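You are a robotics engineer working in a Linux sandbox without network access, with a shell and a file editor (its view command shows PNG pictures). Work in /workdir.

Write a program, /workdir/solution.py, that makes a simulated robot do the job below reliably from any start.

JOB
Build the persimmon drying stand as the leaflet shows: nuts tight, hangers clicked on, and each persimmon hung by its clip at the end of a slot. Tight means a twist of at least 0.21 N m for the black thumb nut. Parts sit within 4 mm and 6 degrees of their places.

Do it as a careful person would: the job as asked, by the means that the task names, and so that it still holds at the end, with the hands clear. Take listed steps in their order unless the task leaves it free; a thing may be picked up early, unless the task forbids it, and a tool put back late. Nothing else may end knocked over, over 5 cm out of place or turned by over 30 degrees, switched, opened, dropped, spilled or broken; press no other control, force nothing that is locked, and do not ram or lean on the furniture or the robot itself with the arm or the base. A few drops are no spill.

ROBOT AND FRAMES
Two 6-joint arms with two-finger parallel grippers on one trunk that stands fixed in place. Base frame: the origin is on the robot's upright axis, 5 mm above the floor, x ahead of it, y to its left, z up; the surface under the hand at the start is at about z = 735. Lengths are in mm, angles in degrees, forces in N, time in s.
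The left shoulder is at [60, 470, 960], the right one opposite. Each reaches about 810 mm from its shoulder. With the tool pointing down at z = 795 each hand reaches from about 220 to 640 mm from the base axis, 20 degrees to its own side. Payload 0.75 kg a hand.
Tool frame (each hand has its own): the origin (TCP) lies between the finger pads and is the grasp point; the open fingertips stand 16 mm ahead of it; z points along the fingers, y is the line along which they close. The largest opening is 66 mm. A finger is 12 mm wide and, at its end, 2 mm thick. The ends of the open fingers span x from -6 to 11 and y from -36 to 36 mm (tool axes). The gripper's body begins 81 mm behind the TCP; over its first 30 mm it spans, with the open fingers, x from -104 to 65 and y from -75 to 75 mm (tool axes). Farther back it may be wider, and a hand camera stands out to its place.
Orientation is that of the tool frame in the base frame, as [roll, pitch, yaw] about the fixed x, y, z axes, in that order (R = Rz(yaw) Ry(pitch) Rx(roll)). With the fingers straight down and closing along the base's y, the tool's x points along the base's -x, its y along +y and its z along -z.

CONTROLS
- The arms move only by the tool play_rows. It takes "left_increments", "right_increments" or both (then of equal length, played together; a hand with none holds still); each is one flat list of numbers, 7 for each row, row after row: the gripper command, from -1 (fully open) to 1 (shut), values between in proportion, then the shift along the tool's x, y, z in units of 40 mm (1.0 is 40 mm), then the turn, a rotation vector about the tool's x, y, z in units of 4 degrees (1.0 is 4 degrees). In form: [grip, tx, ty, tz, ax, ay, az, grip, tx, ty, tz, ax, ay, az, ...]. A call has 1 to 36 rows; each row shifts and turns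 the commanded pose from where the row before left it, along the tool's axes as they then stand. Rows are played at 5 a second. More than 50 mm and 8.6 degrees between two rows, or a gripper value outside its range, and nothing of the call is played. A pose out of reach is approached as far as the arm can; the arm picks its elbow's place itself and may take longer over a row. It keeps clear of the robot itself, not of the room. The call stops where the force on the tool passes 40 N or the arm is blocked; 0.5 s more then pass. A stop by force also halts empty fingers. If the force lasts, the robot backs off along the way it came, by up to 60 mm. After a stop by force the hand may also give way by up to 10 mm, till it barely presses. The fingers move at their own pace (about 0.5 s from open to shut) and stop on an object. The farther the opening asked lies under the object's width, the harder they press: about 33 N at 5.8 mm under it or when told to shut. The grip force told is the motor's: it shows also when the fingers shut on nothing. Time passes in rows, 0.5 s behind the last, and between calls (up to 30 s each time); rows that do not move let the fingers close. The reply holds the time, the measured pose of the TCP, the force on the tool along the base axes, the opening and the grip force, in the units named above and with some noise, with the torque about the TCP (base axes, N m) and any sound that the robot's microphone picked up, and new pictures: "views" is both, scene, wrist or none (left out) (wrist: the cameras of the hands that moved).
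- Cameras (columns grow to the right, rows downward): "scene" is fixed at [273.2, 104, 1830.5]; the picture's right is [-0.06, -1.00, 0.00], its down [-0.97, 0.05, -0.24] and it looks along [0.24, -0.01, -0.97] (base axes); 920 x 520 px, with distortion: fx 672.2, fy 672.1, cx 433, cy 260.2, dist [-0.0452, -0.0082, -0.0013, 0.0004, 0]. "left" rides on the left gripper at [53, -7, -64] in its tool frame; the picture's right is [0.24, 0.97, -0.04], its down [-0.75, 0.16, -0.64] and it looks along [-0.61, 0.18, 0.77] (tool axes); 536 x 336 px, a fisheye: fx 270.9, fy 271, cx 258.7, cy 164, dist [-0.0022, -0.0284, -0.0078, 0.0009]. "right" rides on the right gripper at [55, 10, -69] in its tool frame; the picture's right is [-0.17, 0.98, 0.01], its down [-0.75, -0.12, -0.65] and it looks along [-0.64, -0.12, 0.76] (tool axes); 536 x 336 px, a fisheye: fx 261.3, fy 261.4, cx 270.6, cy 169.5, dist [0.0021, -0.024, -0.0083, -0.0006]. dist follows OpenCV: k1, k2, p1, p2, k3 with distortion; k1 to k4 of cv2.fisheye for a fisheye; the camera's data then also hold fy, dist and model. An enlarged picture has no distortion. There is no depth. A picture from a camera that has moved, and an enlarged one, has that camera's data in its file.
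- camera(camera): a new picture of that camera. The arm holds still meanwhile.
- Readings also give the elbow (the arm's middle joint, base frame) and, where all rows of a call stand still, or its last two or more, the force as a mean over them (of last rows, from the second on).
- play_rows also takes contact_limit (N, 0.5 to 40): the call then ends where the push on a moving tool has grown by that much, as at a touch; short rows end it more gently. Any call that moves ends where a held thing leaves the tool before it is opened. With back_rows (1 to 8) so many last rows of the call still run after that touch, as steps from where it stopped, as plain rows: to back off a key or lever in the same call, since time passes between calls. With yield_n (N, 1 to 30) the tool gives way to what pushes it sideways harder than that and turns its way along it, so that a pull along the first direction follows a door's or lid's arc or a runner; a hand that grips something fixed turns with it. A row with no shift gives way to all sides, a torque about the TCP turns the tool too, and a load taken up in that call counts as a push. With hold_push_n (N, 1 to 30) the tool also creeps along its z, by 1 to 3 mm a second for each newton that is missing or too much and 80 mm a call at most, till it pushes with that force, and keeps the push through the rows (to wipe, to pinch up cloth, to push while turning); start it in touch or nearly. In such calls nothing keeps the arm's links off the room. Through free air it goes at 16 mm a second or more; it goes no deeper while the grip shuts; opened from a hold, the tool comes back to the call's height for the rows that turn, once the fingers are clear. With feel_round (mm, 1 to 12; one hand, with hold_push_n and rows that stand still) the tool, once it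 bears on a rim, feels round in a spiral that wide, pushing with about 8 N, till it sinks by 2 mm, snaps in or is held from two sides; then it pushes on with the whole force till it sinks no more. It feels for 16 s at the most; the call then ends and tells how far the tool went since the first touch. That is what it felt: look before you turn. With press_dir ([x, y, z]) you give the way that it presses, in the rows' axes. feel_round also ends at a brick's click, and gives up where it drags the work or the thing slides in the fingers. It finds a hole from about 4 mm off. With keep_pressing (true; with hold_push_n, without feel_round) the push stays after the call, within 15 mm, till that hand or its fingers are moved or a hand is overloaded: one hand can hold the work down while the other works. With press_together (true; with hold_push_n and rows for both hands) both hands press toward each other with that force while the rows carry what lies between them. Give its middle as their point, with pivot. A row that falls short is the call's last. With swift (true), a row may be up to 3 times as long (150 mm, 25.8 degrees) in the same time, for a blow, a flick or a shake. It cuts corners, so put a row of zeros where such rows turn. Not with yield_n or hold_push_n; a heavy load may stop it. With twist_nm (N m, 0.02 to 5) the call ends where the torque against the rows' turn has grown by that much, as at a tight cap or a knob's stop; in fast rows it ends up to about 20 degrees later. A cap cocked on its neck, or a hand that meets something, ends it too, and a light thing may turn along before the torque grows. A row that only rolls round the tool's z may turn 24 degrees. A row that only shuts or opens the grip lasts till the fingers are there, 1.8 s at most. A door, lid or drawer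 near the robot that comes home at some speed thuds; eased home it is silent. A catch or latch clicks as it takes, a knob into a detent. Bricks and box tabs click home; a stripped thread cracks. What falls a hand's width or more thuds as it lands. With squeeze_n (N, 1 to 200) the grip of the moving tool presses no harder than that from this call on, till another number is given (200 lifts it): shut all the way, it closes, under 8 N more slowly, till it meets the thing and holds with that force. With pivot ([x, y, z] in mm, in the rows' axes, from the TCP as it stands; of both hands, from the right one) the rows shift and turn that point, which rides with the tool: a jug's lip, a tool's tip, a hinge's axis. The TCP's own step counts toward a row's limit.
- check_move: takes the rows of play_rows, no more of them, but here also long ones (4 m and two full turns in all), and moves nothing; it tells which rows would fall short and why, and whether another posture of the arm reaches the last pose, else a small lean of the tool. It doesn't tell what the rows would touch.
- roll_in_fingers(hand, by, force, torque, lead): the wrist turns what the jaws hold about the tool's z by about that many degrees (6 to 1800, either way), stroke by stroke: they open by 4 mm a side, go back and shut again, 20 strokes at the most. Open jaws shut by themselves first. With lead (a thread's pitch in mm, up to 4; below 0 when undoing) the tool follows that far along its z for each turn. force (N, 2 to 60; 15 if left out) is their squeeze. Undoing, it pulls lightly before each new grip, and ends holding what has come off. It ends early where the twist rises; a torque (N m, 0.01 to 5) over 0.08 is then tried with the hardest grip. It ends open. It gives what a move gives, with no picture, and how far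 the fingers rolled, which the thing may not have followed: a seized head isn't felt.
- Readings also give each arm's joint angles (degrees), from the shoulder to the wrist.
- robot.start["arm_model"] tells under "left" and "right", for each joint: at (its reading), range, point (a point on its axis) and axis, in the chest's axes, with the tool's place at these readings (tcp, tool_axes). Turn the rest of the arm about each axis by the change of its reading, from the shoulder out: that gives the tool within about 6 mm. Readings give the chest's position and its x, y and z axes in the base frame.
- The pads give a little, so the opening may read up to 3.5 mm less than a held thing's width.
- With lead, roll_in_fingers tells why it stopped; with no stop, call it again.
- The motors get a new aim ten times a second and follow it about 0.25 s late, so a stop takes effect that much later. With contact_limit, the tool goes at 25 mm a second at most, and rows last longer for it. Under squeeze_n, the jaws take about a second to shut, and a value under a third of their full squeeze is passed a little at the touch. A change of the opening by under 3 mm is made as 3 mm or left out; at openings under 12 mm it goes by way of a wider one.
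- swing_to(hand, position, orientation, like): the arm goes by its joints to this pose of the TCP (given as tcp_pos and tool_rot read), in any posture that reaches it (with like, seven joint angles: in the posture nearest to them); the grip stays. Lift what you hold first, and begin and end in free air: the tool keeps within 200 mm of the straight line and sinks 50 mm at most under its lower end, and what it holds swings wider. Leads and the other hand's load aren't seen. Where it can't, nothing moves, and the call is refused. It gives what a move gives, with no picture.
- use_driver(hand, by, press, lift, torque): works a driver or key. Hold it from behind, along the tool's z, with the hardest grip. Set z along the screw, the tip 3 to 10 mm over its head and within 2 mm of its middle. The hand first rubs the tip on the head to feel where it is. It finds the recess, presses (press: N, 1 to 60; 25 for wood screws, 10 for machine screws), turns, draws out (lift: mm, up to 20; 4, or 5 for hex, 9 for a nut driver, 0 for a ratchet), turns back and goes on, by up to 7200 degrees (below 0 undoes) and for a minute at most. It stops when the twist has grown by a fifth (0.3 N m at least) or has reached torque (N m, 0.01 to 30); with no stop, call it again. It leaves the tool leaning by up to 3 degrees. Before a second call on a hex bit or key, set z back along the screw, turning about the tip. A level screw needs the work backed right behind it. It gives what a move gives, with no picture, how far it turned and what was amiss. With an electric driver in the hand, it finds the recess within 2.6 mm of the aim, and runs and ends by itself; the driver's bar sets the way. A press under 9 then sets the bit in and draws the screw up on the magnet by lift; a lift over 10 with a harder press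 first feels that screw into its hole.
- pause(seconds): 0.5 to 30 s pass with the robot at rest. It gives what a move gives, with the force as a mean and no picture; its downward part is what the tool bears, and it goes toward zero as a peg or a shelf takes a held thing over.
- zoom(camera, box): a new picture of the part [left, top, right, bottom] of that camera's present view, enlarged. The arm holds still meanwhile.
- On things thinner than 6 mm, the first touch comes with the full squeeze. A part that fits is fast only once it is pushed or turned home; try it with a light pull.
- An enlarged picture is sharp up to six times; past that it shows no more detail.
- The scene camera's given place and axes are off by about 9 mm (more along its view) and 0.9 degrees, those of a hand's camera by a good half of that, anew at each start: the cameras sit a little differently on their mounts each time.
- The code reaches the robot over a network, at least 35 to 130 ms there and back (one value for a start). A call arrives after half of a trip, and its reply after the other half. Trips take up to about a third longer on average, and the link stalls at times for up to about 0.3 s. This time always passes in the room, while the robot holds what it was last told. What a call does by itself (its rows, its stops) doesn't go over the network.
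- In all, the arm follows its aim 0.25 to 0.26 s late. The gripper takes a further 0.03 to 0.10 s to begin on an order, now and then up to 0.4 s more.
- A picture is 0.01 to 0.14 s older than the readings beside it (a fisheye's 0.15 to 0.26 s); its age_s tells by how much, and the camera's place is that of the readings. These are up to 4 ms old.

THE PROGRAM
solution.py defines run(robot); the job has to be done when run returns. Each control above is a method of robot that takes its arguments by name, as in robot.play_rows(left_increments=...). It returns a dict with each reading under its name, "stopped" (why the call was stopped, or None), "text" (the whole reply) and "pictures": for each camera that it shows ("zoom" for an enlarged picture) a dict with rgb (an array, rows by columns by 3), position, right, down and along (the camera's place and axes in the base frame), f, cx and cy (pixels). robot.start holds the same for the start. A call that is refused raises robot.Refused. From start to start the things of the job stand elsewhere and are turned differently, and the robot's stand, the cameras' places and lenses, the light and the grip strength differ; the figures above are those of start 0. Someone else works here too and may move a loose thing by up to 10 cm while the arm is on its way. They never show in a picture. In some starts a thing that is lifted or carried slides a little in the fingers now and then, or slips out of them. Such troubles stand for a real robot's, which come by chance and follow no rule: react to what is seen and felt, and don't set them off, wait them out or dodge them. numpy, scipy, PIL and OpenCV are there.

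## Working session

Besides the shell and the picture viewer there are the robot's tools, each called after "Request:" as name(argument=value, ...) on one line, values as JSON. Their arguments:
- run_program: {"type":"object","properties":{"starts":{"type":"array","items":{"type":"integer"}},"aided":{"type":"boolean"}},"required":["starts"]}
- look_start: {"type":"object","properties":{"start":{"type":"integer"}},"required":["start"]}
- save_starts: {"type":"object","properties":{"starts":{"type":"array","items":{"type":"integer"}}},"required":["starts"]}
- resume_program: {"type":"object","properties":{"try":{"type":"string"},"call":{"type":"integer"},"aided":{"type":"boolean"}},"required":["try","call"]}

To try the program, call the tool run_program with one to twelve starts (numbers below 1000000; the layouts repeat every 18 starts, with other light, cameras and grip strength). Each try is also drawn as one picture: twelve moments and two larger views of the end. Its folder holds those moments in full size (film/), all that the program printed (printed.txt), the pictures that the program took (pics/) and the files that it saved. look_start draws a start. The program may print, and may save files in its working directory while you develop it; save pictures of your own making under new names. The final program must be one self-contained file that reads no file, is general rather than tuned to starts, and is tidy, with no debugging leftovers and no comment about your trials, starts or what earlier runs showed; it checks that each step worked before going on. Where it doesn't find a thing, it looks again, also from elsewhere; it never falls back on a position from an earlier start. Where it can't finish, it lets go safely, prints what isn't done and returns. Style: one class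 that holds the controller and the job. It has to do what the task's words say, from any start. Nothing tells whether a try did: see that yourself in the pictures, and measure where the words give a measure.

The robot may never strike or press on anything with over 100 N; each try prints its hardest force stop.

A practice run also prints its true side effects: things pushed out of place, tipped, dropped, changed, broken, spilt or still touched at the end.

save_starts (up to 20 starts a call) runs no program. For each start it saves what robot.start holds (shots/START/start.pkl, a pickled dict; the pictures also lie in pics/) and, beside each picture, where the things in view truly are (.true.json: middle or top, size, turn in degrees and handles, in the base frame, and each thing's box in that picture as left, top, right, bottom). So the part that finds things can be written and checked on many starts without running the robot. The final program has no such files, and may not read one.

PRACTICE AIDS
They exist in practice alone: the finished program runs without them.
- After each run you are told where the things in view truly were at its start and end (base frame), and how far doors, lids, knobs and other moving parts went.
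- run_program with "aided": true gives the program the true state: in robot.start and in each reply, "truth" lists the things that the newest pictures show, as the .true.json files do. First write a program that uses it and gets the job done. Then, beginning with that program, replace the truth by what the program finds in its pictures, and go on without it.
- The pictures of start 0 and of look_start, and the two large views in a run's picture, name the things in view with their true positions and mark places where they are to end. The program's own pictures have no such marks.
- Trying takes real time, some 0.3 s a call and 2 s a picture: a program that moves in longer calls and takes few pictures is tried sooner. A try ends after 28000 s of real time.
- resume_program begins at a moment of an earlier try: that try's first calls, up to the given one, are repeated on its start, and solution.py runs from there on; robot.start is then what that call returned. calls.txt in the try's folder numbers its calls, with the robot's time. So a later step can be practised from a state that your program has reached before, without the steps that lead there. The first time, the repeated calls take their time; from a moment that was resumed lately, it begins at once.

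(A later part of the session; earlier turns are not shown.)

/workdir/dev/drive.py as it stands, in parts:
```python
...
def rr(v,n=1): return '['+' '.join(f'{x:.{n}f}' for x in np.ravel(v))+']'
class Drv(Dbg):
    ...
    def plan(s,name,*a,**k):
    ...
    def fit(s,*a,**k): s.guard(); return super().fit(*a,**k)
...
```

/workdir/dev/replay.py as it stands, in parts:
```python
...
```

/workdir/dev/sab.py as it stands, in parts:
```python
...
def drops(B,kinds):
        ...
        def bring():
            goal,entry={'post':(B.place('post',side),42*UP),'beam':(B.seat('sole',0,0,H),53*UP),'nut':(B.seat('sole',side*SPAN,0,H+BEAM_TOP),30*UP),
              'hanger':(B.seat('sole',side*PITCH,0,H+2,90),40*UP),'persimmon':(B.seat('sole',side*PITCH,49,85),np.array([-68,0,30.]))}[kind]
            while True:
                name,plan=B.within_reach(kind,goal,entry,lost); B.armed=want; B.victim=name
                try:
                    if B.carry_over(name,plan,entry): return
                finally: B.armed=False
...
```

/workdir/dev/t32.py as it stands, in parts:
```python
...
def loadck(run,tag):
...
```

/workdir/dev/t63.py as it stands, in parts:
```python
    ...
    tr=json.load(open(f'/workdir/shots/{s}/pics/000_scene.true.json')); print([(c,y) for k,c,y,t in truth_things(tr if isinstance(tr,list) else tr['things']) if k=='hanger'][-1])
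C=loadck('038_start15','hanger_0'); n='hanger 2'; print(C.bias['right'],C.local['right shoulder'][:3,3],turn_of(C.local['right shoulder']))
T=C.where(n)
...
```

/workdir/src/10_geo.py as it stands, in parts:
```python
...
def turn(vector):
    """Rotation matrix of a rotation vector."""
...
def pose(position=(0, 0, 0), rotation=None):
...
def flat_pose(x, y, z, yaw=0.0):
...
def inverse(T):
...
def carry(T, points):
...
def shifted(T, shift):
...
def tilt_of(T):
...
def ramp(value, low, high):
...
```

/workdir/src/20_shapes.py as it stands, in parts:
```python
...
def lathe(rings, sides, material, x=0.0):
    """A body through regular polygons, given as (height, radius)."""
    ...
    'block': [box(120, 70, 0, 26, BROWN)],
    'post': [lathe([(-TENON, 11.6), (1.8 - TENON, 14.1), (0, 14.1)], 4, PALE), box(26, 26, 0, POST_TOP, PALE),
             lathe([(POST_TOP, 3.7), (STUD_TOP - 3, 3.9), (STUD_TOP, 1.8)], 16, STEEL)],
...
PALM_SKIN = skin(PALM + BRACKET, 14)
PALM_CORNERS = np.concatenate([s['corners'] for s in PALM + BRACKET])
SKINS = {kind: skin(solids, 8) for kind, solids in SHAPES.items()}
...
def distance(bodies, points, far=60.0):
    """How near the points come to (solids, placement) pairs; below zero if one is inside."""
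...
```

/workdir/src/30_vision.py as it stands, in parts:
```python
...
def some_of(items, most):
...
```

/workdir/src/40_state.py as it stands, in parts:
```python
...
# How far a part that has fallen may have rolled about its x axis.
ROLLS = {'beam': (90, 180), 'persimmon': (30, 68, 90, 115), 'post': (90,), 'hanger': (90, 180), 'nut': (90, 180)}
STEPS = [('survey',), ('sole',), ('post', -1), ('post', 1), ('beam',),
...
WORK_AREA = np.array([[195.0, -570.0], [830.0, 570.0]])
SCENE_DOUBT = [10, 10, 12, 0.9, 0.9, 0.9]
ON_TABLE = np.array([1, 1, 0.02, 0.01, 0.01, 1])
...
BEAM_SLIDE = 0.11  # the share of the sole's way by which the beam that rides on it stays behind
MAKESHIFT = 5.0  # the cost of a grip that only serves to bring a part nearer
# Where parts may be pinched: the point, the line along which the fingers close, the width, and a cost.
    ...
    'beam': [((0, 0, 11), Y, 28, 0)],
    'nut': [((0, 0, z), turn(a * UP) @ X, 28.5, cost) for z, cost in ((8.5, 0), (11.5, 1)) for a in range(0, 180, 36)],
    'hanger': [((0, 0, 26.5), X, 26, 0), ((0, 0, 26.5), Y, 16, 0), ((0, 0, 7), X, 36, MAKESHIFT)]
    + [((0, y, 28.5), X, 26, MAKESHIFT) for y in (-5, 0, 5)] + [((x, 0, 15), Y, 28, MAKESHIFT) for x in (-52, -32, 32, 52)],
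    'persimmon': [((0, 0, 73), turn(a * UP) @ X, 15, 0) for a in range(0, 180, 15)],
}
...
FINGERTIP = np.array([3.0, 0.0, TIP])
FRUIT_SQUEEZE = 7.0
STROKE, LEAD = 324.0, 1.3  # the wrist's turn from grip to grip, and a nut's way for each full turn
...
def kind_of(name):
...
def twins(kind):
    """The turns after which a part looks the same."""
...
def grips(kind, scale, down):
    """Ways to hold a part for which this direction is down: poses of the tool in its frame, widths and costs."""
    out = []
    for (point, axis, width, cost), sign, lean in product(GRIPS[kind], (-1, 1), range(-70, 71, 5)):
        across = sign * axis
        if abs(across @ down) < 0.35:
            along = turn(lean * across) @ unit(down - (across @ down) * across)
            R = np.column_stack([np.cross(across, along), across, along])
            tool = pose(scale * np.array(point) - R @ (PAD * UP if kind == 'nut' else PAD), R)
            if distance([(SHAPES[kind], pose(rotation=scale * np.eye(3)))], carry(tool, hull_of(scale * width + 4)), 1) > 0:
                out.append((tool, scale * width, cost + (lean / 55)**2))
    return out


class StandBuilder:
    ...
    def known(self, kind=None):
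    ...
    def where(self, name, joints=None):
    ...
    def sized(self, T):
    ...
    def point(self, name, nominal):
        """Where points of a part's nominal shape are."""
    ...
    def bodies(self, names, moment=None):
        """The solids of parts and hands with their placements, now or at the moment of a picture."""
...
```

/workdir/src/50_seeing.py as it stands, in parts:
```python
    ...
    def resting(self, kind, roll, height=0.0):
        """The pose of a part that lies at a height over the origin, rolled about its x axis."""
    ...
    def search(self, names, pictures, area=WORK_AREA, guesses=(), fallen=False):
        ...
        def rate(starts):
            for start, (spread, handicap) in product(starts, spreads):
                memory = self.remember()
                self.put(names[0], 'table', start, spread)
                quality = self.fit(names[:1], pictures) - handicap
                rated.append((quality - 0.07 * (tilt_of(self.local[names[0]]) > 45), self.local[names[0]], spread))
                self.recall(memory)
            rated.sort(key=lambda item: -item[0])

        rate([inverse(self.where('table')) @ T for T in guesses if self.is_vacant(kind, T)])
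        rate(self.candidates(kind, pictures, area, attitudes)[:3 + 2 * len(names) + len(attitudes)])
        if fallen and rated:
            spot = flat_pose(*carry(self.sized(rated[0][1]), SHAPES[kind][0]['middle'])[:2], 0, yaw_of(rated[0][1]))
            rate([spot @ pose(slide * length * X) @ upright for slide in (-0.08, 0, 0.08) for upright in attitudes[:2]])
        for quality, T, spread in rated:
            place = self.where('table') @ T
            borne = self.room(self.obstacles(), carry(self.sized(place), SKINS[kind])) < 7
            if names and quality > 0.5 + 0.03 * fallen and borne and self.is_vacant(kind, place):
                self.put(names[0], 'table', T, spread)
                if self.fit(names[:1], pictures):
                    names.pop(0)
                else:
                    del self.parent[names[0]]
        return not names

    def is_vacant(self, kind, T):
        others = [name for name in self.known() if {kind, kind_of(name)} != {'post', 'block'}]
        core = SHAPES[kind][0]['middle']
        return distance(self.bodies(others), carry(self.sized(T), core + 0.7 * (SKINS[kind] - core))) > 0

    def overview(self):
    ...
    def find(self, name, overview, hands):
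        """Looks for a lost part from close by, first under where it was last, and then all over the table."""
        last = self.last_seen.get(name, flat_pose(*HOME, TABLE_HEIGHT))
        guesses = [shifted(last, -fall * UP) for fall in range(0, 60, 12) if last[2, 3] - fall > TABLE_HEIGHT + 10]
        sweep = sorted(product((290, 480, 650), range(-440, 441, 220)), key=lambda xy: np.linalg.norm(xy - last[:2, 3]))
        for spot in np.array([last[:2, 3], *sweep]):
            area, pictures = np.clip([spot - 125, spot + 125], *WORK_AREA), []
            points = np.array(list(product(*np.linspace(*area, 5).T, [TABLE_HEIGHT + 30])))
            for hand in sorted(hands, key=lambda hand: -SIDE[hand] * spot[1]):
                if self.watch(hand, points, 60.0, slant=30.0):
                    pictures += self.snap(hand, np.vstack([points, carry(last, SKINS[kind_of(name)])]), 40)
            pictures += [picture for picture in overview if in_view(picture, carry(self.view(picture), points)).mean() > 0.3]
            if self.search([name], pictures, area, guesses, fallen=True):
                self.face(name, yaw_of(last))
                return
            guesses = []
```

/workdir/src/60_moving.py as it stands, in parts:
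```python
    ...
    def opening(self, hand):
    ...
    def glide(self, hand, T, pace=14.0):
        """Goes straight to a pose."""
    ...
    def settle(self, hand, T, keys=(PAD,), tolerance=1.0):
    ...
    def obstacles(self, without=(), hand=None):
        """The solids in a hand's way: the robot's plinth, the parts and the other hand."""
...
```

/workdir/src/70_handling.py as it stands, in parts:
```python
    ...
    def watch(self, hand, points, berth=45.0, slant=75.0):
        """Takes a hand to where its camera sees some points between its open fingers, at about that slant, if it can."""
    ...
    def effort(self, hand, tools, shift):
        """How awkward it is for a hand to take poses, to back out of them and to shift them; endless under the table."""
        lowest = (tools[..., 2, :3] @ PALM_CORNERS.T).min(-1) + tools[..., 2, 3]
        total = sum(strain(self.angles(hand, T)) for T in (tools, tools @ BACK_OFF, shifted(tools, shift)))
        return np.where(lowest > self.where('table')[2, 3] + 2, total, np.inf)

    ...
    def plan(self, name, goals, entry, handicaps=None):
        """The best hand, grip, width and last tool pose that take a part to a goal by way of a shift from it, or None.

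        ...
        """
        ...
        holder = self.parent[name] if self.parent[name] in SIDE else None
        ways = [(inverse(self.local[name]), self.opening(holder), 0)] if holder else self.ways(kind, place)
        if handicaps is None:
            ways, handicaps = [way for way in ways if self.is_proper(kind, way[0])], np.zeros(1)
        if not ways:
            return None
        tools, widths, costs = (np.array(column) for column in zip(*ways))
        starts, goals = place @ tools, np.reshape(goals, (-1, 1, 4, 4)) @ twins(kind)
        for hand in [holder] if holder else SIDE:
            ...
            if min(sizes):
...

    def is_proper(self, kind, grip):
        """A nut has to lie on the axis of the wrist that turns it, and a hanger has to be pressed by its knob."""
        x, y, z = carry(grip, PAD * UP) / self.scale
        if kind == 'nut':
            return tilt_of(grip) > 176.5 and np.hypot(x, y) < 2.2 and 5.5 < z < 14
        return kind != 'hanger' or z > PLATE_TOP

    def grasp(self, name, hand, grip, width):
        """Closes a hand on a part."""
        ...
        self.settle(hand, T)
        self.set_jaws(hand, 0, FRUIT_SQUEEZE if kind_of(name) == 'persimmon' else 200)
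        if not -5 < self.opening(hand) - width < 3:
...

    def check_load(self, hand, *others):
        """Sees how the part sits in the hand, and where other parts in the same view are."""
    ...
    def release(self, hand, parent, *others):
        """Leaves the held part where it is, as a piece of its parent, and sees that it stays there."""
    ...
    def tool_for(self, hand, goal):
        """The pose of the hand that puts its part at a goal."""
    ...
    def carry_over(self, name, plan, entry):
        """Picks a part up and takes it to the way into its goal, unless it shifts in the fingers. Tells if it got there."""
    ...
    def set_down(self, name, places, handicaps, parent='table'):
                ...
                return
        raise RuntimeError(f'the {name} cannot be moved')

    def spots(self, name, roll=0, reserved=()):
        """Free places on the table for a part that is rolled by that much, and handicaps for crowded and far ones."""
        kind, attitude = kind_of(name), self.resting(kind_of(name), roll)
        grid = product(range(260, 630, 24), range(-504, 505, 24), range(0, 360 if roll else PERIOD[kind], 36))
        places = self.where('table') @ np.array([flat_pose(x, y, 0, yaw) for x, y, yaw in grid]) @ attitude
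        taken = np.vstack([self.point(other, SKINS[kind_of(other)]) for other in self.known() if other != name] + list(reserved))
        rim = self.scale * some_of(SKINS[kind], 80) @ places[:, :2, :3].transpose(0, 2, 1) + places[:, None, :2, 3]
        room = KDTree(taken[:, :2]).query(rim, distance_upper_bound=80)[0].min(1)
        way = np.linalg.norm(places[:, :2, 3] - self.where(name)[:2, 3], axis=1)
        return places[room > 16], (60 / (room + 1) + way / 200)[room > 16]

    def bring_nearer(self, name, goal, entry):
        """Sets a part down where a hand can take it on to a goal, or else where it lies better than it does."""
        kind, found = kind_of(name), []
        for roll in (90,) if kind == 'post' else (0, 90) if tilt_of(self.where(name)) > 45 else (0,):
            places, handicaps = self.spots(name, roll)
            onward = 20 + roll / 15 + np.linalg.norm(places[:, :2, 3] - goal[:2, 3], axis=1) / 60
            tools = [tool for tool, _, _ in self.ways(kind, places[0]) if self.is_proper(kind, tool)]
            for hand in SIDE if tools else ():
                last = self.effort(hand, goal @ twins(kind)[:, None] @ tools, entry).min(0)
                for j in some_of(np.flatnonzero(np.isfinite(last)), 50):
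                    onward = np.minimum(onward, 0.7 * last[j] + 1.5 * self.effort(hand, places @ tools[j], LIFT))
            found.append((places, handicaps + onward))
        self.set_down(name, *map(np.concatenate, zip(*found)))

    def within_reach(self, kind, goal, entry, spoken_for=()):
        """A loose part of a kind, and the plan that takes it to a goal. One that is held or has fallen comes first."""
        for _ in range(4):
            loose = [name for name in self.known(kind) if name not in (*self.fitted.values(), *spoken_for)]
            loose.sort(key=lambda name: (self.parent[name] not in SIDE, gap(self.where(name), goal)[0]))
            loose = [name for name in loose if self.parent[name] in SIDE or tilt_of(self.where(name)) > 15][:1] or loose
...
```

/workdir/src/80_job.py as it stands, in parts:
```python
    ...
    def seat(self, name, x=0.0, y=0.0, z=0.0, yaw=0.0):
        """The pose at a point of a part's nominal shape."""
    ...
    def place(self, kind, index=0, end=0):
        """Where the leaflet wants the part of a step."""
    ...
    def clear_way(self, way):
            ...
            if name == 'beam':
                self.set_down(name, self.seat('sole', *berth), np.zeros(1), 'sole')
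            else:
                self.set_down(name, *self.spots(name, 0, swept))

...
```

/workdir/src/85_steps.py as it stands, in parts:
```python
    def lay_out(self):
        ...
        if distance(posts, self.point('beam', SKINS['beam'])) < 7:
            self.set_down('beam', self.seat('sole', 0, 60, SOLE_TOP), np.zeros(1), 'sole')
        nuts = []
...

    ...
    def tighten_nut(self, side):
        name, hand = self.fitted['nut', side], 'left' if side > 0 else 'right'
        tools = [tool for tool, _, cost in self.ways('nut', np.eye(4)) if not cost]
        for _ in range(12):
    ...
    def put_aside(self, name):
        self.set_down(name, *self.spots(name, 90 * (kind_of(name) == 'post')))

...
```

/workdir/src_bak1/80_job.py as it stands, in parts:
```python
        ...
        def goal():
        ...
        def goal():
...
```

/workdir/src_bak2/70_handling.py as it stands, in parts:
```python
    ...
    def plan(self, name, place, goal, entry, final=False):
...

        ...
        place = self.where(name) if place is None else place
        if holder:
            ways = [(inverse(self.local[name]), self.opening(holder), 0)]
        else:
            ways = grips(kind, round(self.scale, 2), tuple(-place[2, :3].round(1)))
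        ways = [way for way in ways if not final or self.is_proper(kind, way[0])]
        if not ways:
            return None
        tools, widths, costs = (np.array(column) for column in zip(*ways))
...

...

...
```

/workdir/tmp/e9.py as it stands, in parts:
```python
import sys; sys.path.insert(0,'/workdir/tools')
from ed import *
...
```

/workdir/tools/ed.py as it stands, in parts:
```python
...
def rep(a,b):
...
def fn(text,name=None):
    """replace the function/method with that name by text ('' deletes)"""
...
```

View /workdir/tmp/a.jpg

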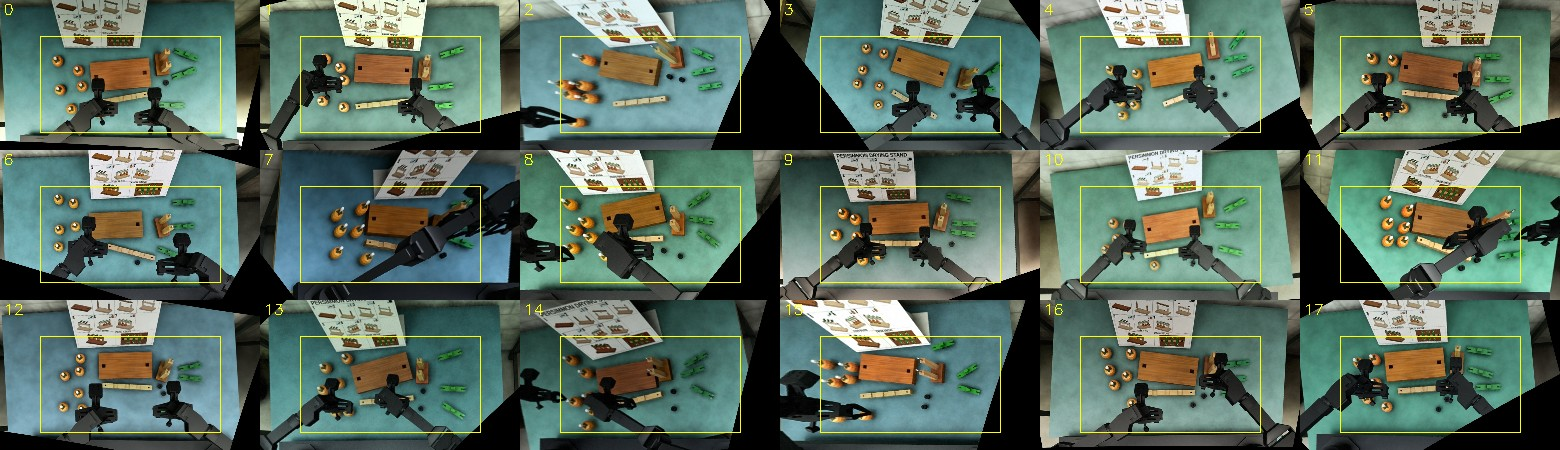

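```bash
cd /workdir && cat > tmp/e10.py <<'EOF'
import sys; sys.path.insert(0,'/workdir/tools')
from ed import *
fn('''
    def spots(self, name, roll=0, reserved=()):
        """Free places on the table for a part that is rolled by that much, and handicaps for crowded and far ones."""
        kind, attitude = kind_of(name), self.resting(kind_of(name), roll)
        grid = product(range(260, 630, 24), range(-504, 505, 24), range(0, 360 if roll else PERIOD[kind], 36))
        places = self.where('table') @ np.array([flat_pose(x, y, 0, yaw) for x, y, yaw in grid]) @ attitude
        taken = [self.point(other, SKINS[kind_of(other)]) for other in self.known() if other != name]
        rim = self.scale * some_of(SKINS[kind], 80) @ places[:, :2, :3].transpose(0, 2, 1) + places[:, None, :2, 3]
        room = KDTree(np.vstack([*taken, *reserved, FENCE])[:, :2]).query(rim, distance_upper_bound=80)[0].min(1)
        way = np.linalg.norm(places[:, :2, 3] - self.where(name)[:2, 3], axis=1)
        return places[room > 16], (60 / (room + 1) + way / 200 + roll / 15)[room > 16]
''')
fn('''
    def bring_nearer(self, name, goal, entry):
        """Sets a part down where a hand can take it on to a goal, or at least turn it farther toward upright."""
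        kind, found, tilt = kind_of(name), [], 90 if kind_of(name) == 'post' else tilt_of(self.where(name))
        for roll in (roll for roll in RESTS[kind] if roll < tilt + 50):
            places, handicaps = self.spots(name, roll)
            if len(places):
                tools, _, costs = self.ways(kind, places[0])
                proper, tilts = np.array([(self.is_proper(kind, tool), tilt_of(tool)) for tool in tools]).T
                detour = np.linalg.norm(places[:, :2, 3] - goal[:2, 3], axis=1) / 60
                onward, regrip = 60 + detour, costs + np.where(tilts > 125, 16, 32 + 20 * ramp(tilts, 45, 30))
                for hand in SIDE:
                    last = np.where(proper, 0.7 * self.effort(hand, goal @ twins(kind)[:, None] @ tools, entry).min(0), np.inf)
                    for j in {*some_of(np.flatnonzero(np.isfinite(last)), 50), *some_of(np.arange(len(tools)), 70)}:
                        rest = 1.5 * self.effort(hand, places @ tools[j], LIFT) + np.minimum(last[j], regrip[j] + detour)
                        onward = np.minimum(onward, rest)
                found.append((places, handicaps + onward))
        self.set_down(name, found)
''')
fn('''
    def set_down(self, name, choices, parent='table'):
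        """Moves a part to the best of some places, given in batches with their handicaps."""
        places, handicaps = map(np.concatenate, zip(*choices))
        while plan := self.plan(name, places, LIFT, handicaps):
            if self.carry_over(name, plan, LIFT):
                hand, grip, _, end = plan
                self.check_load(hand)
                T = self.tool_for(hand, end @ inverse(grip))
                if gap(T, end)[1] < 10:
                    self.glide(hand, shifted(T, 6.5 * UP))
                    self.settle(hand, shifted(T, 0.5 * UP), tolerance=1.3)
                    self.release(hand, parent)
                    return
        raise RuntimeError(f'the {name} cannot be moved')

    def lay_on_sole(self, name, point):
        self.set_down(name, [([self.seat('sole', *point)], [0])], 'sole')
''','set_down')
rep("self.set_down(name, self.seat('sole', *berth), np.zeros(1), 'sole')","self.lay_on_sole(name, berth)")
rep("self.set_down('beam', self.seat('sole', 0, 60, SOLE_TOP), np.zeros(1), 'sole')","self.lay_on_sole('beam', (0, 60, SOLE_TOP))")
rep("self.set_down(name, *self.spots(name, 0, swept))","self.set_down(name, [self.spots(name, 0, swept)])")
rep("self.set_down(name, *self.spots(name, 90 * (kind_of(name) == 'post')))","""choices = [self.spots(name, roll) for roll in {0, *RESTS[kind_of(name)]}]
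        self.set_down(name, [(shifted(places, fall * UP), handicaps + fall) for places, handicaps in choices for fall in (0, 12)])""")
rep("""ROLLS = {'beam': (90, 180), 'persimmon': (30, 68, 90, 115), 'post': (90,), 'hanger': (90, 180), 'nut': (90, 180)}""",
"""ROLLS = {'beam': (90, 180), 'persimmon': (30, 68, 90, 115), 'post': (90,), 'hanger': (90, 114, 180), 'nut': (90, 180)}
# The rolls at which a part stays as it is set down.
RESTS = {'beam': (0, 90, 180), 'persimmon': (0, 90), 'post': (90,), 'hanger': (0, 114, 180), 'nut': (0, 90, 180)}""")
rep("SCENE_DOUBT =","""FENCE = np.array([(x, y, 0) for x in range(205, 706, 10) for y in range(-600, 601, 10) if x in (205, 705) or abs(y) == 600])
SCENE_DOUBT =""")
rep("""                out.append((tool, scale * width, cost + (lean / 55)**2))
    return out""","""                out.append((tool, scale * width, cost + (lean / 55)**2))
    if not out:
        raise RuntimeError(f'the {kind} cannot be gripped as it lies')
    return [np.array(column) for column in zip(*out)]""")
rep("""        ways = [(inverse(self.local[name]), self.opening(holder), 0)] if holder else self.ways(kind, place)
        if handicaps is None:
            ways, handicaps = [way for way in ways if self.is_proper(kind, way[0])], np.zeros(1)
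        if not ways:
            return None
        tools, widths, costs = (np.array(column) for column in zip(*ways))
""","""        if holder:
            tools, widths, costs = inverse(self.local[name])[None], [self.opening(holder)], np.zeros(1)
        else:
            tools, widths, costs = self.ways(kind, place)
        if handicaps is None:
            costs, handicaps = np.where([self.is_proper(kind, tool) for tool in tools], costs, np.inf), np.zeros(1)
""")
rep("tools = [tool for tool, _, cost in self.ways('nut', np.eye(4)) if not cost]","tools = [tool for tool, _, cost in zip(*self.ways('nut', np.eye(4))) if not cost]")
fn('''
    def is_proper(self, kind, grip):
        """A nut has to lie on the axis of the wrist that turns it; hangers go by their knobs, persimmons by their clips."""
        x, y, z = carry(grip, PAD * UP) / self.scale
        if kind == 'nut':
            return tilt_of(grip) > 176.5 and np.hypot(x, y) < 2.2 and 5.5 < z < 14
        return z > {'hanger': PLATE_TOP, 'persimmon': HEAD_LOW}.get(kind, -np.inf)
''')
rep("((8.5, 0), (11.5, 1))","((8.5, 0), (11.5, 1), (6, MAKESHIFT))")
rep("""    'persimmon': [((0, 0, 73), turn(a * UP) @ X, 15, 0) for a in range(0, 180, 15)],""",
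"""    'persimmon': [((0, 0, z), turn(a * UP) @ X, width, cost) for a in range(0, 180, 15)
                  for z, width, cost in ((73, 15, 0), (25, 54, LAST_RESORT))],""")
rep("MAKESHIFT = 5.0  # the cost of a grip that only serves to bring a part nearer","MAKESHIFT, LAST_RESORT = 5.0, 25.0  # the costs of grips that only serve to bring a part nearer")
rep("FRUIT_SQUEEZE if kind_of(name) == 'persimmon' else 200)","(CLIP_SQUEEZE if width < 30 else FRUIT_SQUEEZE) if kind_of(name) == 'persimmon' else 200)")
rep("FRUIT_SQUEEZE = 7.0","CLIP_SQUEEZE, FRUIT_SQUEEZE = 7.0, 4.0")
rep("""        lowest = (tools[..., 2, :3] @ PALM_CORNERS.T).min(-1) + tools[..., 2, 3]""","""        lowest = (tools[..., 2, :3] @ HAND_CORNERS.T).min(-1) + tools[..., 2, 3]""")
rep("lowest > self.where('table')[2, 3] + 2","lowest > self.where('table')[2, 3] + 0.6")
rep("PALM_CORNERS = np.concatenate([s['corners'] for s in PALM + BRACKET])","HAND_CORNERS = np.concatenate([s['corners'] for s in PALM + BRACKET + FINGERS[1][:1]])")
rep("""    'post': [lathe([(-TENON, 11.6), (1.8 - TENON, 14.1), (0, 14.1)], 4, PALE), box(26, 26, 0, POST_TOP, PALE),""","""    'post': [box(26, 26, 0, POST_TOP, PALE), lathe([(-TENON, 11.6), (1.8 - TENON, 14.1), (0, 14.1)], 4, PALE),""")
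fn('''
    def is_vacant(self, kind, T):
        core = SHAPES[kind][0]['middle']
        return distance(self.bodies(self.known()), carry(self.sized(T), core + 0.6 * (SKINS[kind] - core))) > 0
''')
rep("""                quality = self.fit(names[:1], pictures) - handicap
                rated.append((quality - 0.07 * (tilt_of(self.local[names[0]]) > 45), self.local[names[0]], spread))
""","""                if quality := self.fit(names[:1], pictures, least=0.5 + handicap):
                    found = self.local[names[0]]
                    rated.append((quality - handicap - 0.06 * (kind == 'beam' and tilt_of(found) > 45), found, spread))
""")
rep("""        for quality, T, spread in rated:""","""        for _, T, spread in rated:""")
rep("if names and quality > 0.5 + 0.03 * fallen and borne","if names and borne")
rep("""        for spot in np.array([last[:2, 3], *sweep]):""","""        for spot in np.array([last[:2, 3], *sweep]) + self.random.uniform(-25, 25, 2):""")
rep("self.watch(hand, points, 60.0, slant=30.0)","self.watch(hand, points, 60.0, self.random.uniform(15, 45))")
EOF
python tmp/e10.py; cd dev; cat > t65.py <<'EOF'
"""Dry run of re-orientation from random fallen poses with the assembled stand."""
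from t32 import *
import collections
rng=np.random.default_rng(int(sys.argv[1]))
cases={'nut':('beam',('nut',-1),[90,180,180]),'hanger':('twist_1',('hanger',-1),[90,114,180,'tip']),'persimmon':('persimmon_1_1',('persimmon',-1,-1),[30,68,90,115]),'post':('sole',('post',-1),[90]),'beam':('post_1',('beam',),[0,90,180])}
for kind in sys.argv[3:]:
  tag,step,rolls=cases[kind]
  for _ in range(int(sys.argv[2])):
    C=loadck('038_start1',tag); C.quiet=2; names=[n for n in C.known(kind) if n not in C.fitted.values()]; name=names[0]
    roll=rolls[rng.integers(len(rolls))]
    while True:
        A=C.resting(kind,180 if roll=='tip' else roll,SOLE_TOP*(rng.random()<.6))
        if roll=='tip':
            z=carry(C.sized(A),SKINS[kind])[:,2].min(); A=pose(rotation=turn(16*Y))@A; A[2,3]+=z-carry(C.sized(A),SKINS[kind])[:,2].min()
        T=flat_pose(rng.uniform(220,620),rng.uniform(-400,400),0,rng.uniform(0,360))@A; C.parent.pop(name,0)
        P=carry(C.sized(C.where('table')@T),SKINS[kind]); on=P[:,2].min()>C.where('table')[2,3]+10
        if distance(C.obstacles(),P+UP)>.5 and (not on or distance(C.bodies(['sole']),np.array([[*P.mean(0)[:2],750]]))<-8): break
    C.put(name,'table',T); seq=[]
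    def sd(name,choices,parent='table'):
        pl,h=map(np.concatenate,zip(*choices)); p=C.plan(name,pl,LIFT,h)
        if not p: raise RuntimeError('cannot be moved')
        C.put(name,'table',inverse(C.where('table'))@p[3]@inverse(p[1])); seq.append(f"{p[0][0]}{180-tilt_of(p[1]):.0f}w{p[2]:.0f}>{tilt_of(C.where(name)):.0f}")
    C.set_down=sd; t=time.time()
    try: n,p=C.within_reach(kind,C.place(*step),np.array([-70,0,30.]) if kind=='persimmon' else 40*UP,names[1:]); r=f'{p[0][0]}{180-tilt_of(p[1]):.0f}'
    except RuntimeError as e: r='FAIL '+str(e)
    print(kind[:4],roll,rr(P.mean(0)[:2],0),'sole'*int(on),*seq,r,f'{time.time()-t:.0f}s',flush=True)
EOF
(python t65.py 1 12 nut persimmon > ../tmp/o1 2>&1 & python t65.py 2 10 hanger post beam > ../tmp/o2 2>&1; wait); cat ../tmp/o1 ../tmp/o2
```

```text
nut 180 [278 359]  l140w29>90 l80w29>90 l70w29>90 l75w29>90 FAIL no nut can be brought to its place 6s
nut 180 [426 -307]  r140w29>90 r50w29>0 r0 3s
nut 180 [587 -368]  r140w29>90 r40w29>0 r0 3s
nut 180 [535 -247]  r175w29>180 r140w29>90 r40w29>0 r0 5s
nut 180 [542 371]  l175w29>180 l135w29>90 l80w29>90 l50w29>0 FAIL no nut can be brought to its place 6s
nut 90 [485 -203]  FAIL cannot be moved 1s
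nut 180 [245 260]  l140w29>90 l80w29>90 l70w29>90 l80w29>90 FAIL no nut can be brought to its place 5s
nut 90 [317 -194]  r60w29>90 r80w29>90 r50w29>0 r0 4s
nut 180 [511 -108]  r170w29>180 r170w29>180 r140w29>90 r45w29>0 FAIL no nut can be brought to its place 7s
nut 90 [345 62] sole FAIL cannot be moved 1s
nut 180 [524 78]  r135w29>90 r105w29>90 r110w29>90 r95w29>90 FAIL no nut can be brought to its place 5s
nut 180 [420 -338]  r140w29>90 r45w29>0 r0 3s
pers 90 [428 -292]  r65 0s
pers 30 [295 390]  l41 1s
pers 115 [391 -242]  r89 0s
pers 68 [454 252]  l55 0s
pers 68 [238 -35]  FAIL cannot be moved 3s
pers 68 [334 -303]  r60 1s
pers 68 [530 131]  l81 0s
pers 30 [234 -302]  r6 1s
pers 30 [526 -134]  r21 0s
pers 30 [227 244]  l38 1s
pers 68 [499 -280]  r61 1s
pers 115 [458 -358]  r79 0s
hang tip [294 -351]  r150w37>114 r59 3s
hang 114 [553 -2]  l84w27>114 l84w27>114 l84w27>114 l74w27>114 FAIL no hanger can be brought to its place 5s
hang 180 [403 318]  l170w37>114 l84w27>114 l79w27>114 l84w27>114 FAIL no hanger can be brought to its place 6s
hang 114 [266 -384]  r134w37>114 r59 1s
hang 114 [415 95] sole FAIL cannot be moved 1s
hang 90 [521 59]  l60w27>0 l30 1s
hang 90 [340 90] sole r125w37>114 r59 2s
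hang 180 [605 -352]  r160w37>114 r59 2s
hang tip [551 33]  r145w37>114 r59 2s
hang 180 [281 -88] sole r145w37>114 r59 2s
post 90 [413 332]  l95w27>90 l50 1s
post 90 [601 -390]  r60 0s
post 90 [411 -118] sole r50 0s
post 90 [427 -58] sole l50 0s
post 90 [265 300]  l50 0s
post 90 [225 -248]  FAIL cannot be moved 1s
post 90 [313 -259]  r55 0s
post 90 [446 -247]  FAIL cannot be moved 1s
post 90 [570 -46]  l50 0s
post 90 [284 200]  FAIL cannot be moved 1s
beam 180 [427 90] sole FAIL the beam cannot be gripped as it lies 1s
beam 180 [469 340]  FAIL the beam cannot be gripped as it lies 1s
beam 0 [238 167]  FAIL cannot be moved 0s
beam 90 [399 -107] sole FAIL the beam cannot be gripped as it lies 0s
beam 0 [606 73]  l35 0s
beam 180 [320 91] sole FAIL the beam cannot be gripped as it lies 1s
beam 180 [321 -6] sole FAIL the beam cannot be gripped as it lies 0s
beam 0 [421 -27] sole r20 0s
beam 180 [509 339]  FAIL the beam cannot be gripped as it lies 0s
beam 90 [583 -398]  FAIL the beam cannot be gripped as it lies 0s
```

```bash
cd /workdir && ls && wc -l src/*.py && cat solution.py && ls dev tools tmp | head -150
```

```text
dev
pics
runs
shots
solution.py
src
src_bak1
src_bak2
start0
tmp
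tools
  177 src/10_geo.py
  133 src/20_shapes.py
  146 src/30_vision.py
  239 src/40_state.py
  292 src/50_seeing.py
  203 src/60_moving.py
  252 src/70_handling.py
  115 src/80_job.py
  216 src/85_steps.py
    3 src/90_run.py
 1776 total
import sys; sys.path.insert(0,'/workdir/dev')
from sab import *
def steps(B):
    B.stop_after=('sole',); B.limit=2400
    try: B.build()
    except TimeoutError: pass
    drops(B,['persimmon','hanger','nut','post','persimmon','hanger','nut','beam'])
def run(robot): session(robot,steps)
dev:
__pycache__
allsv.sh
arm0.py
dbg.py
dims.py
drive.py
fitdev.py
geo.py
kin.py
lg.py
lk.py
plot.py
qs.py
replay.py
sab.py
se.py
ses.py
sv.py
t1.py
t10.py
t11.py
t12.py
t13.py
t14.py
t15.py
t16.py
t17.py
t18.py
t19.py
t2.py
t20.py
t21.py
t22.py
t23.py
t24.py
t25.py
t26.py
t27.py
t28.py
t29.py
t3.py
t30.py
t31.py
t32.py
t33.py
t34.py
t35.py
t4.py
t5.py
t6.py
t60.py
t61.py
t62.py
t63.py
t64.py
t65.py
t7.py
t8.py
t9.py
vis.py
wrap_full.py

tmp:
a.jpg
a.png
b.jpg
cols.pkl
d_beam.png
d_fruit.png
d_hanger.png
d_nut.png
d_post.png
d_sole.png
e1.py
e10.py
e2.py
e3.py
e4.py
e5.py
e6.py
e7.py
e8.py
e9.py
free0.pkl
free15.pkl
free16.pkl
free2.pkl
handposes.pkl
m0.jpg
m1.jpg
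m2.jpg
mem0.pkl
mem15.pkl
mem16.pkl
mem2.pkl
o1
o15_beam1.png
o15_hanger1.png
o15_left5.png
o15_persimmon1.png
o15_post1.png
o15_right3.png
o15_sole1.png
o16_beam1.png
o16_hanger1.png
o16_left5.png
o16_persimmon1.png
o16_post1.png
o16_right3.png
o16_sole1.png
o2
o2_beam1.png
o2_hanger1.png
o2_left5.png
o2_persimmon1.png
o2_post1.png
o2_right3.png
o2_sole1.png
p15_all.png
p15_beam1.png
p15_block1.png
p15_grip_left12.png
p15_grip_left16.png
p15_grip_left20.png
p15_grip_left4.png
p15_grip_left8.png
p15_grip_right12.png
p15_grip_right16.png
p15_grip_right20.png
p15_grip_right4.png
p15_grip_right8.png
p15_hanger1.png
p15_hanger2.png
p15_left1.png
p15_left10.png
p15_left11.png
p15_left12.png
p15_left13.png
p15_left14.png
p15_left15.png
p15_left16.png
p15_left17.png
p15_left18.png
p15_left19.png
p15_left2.png
p15_left20.png
p15_left21.png
p15_left22.png
p15_left3.png
```

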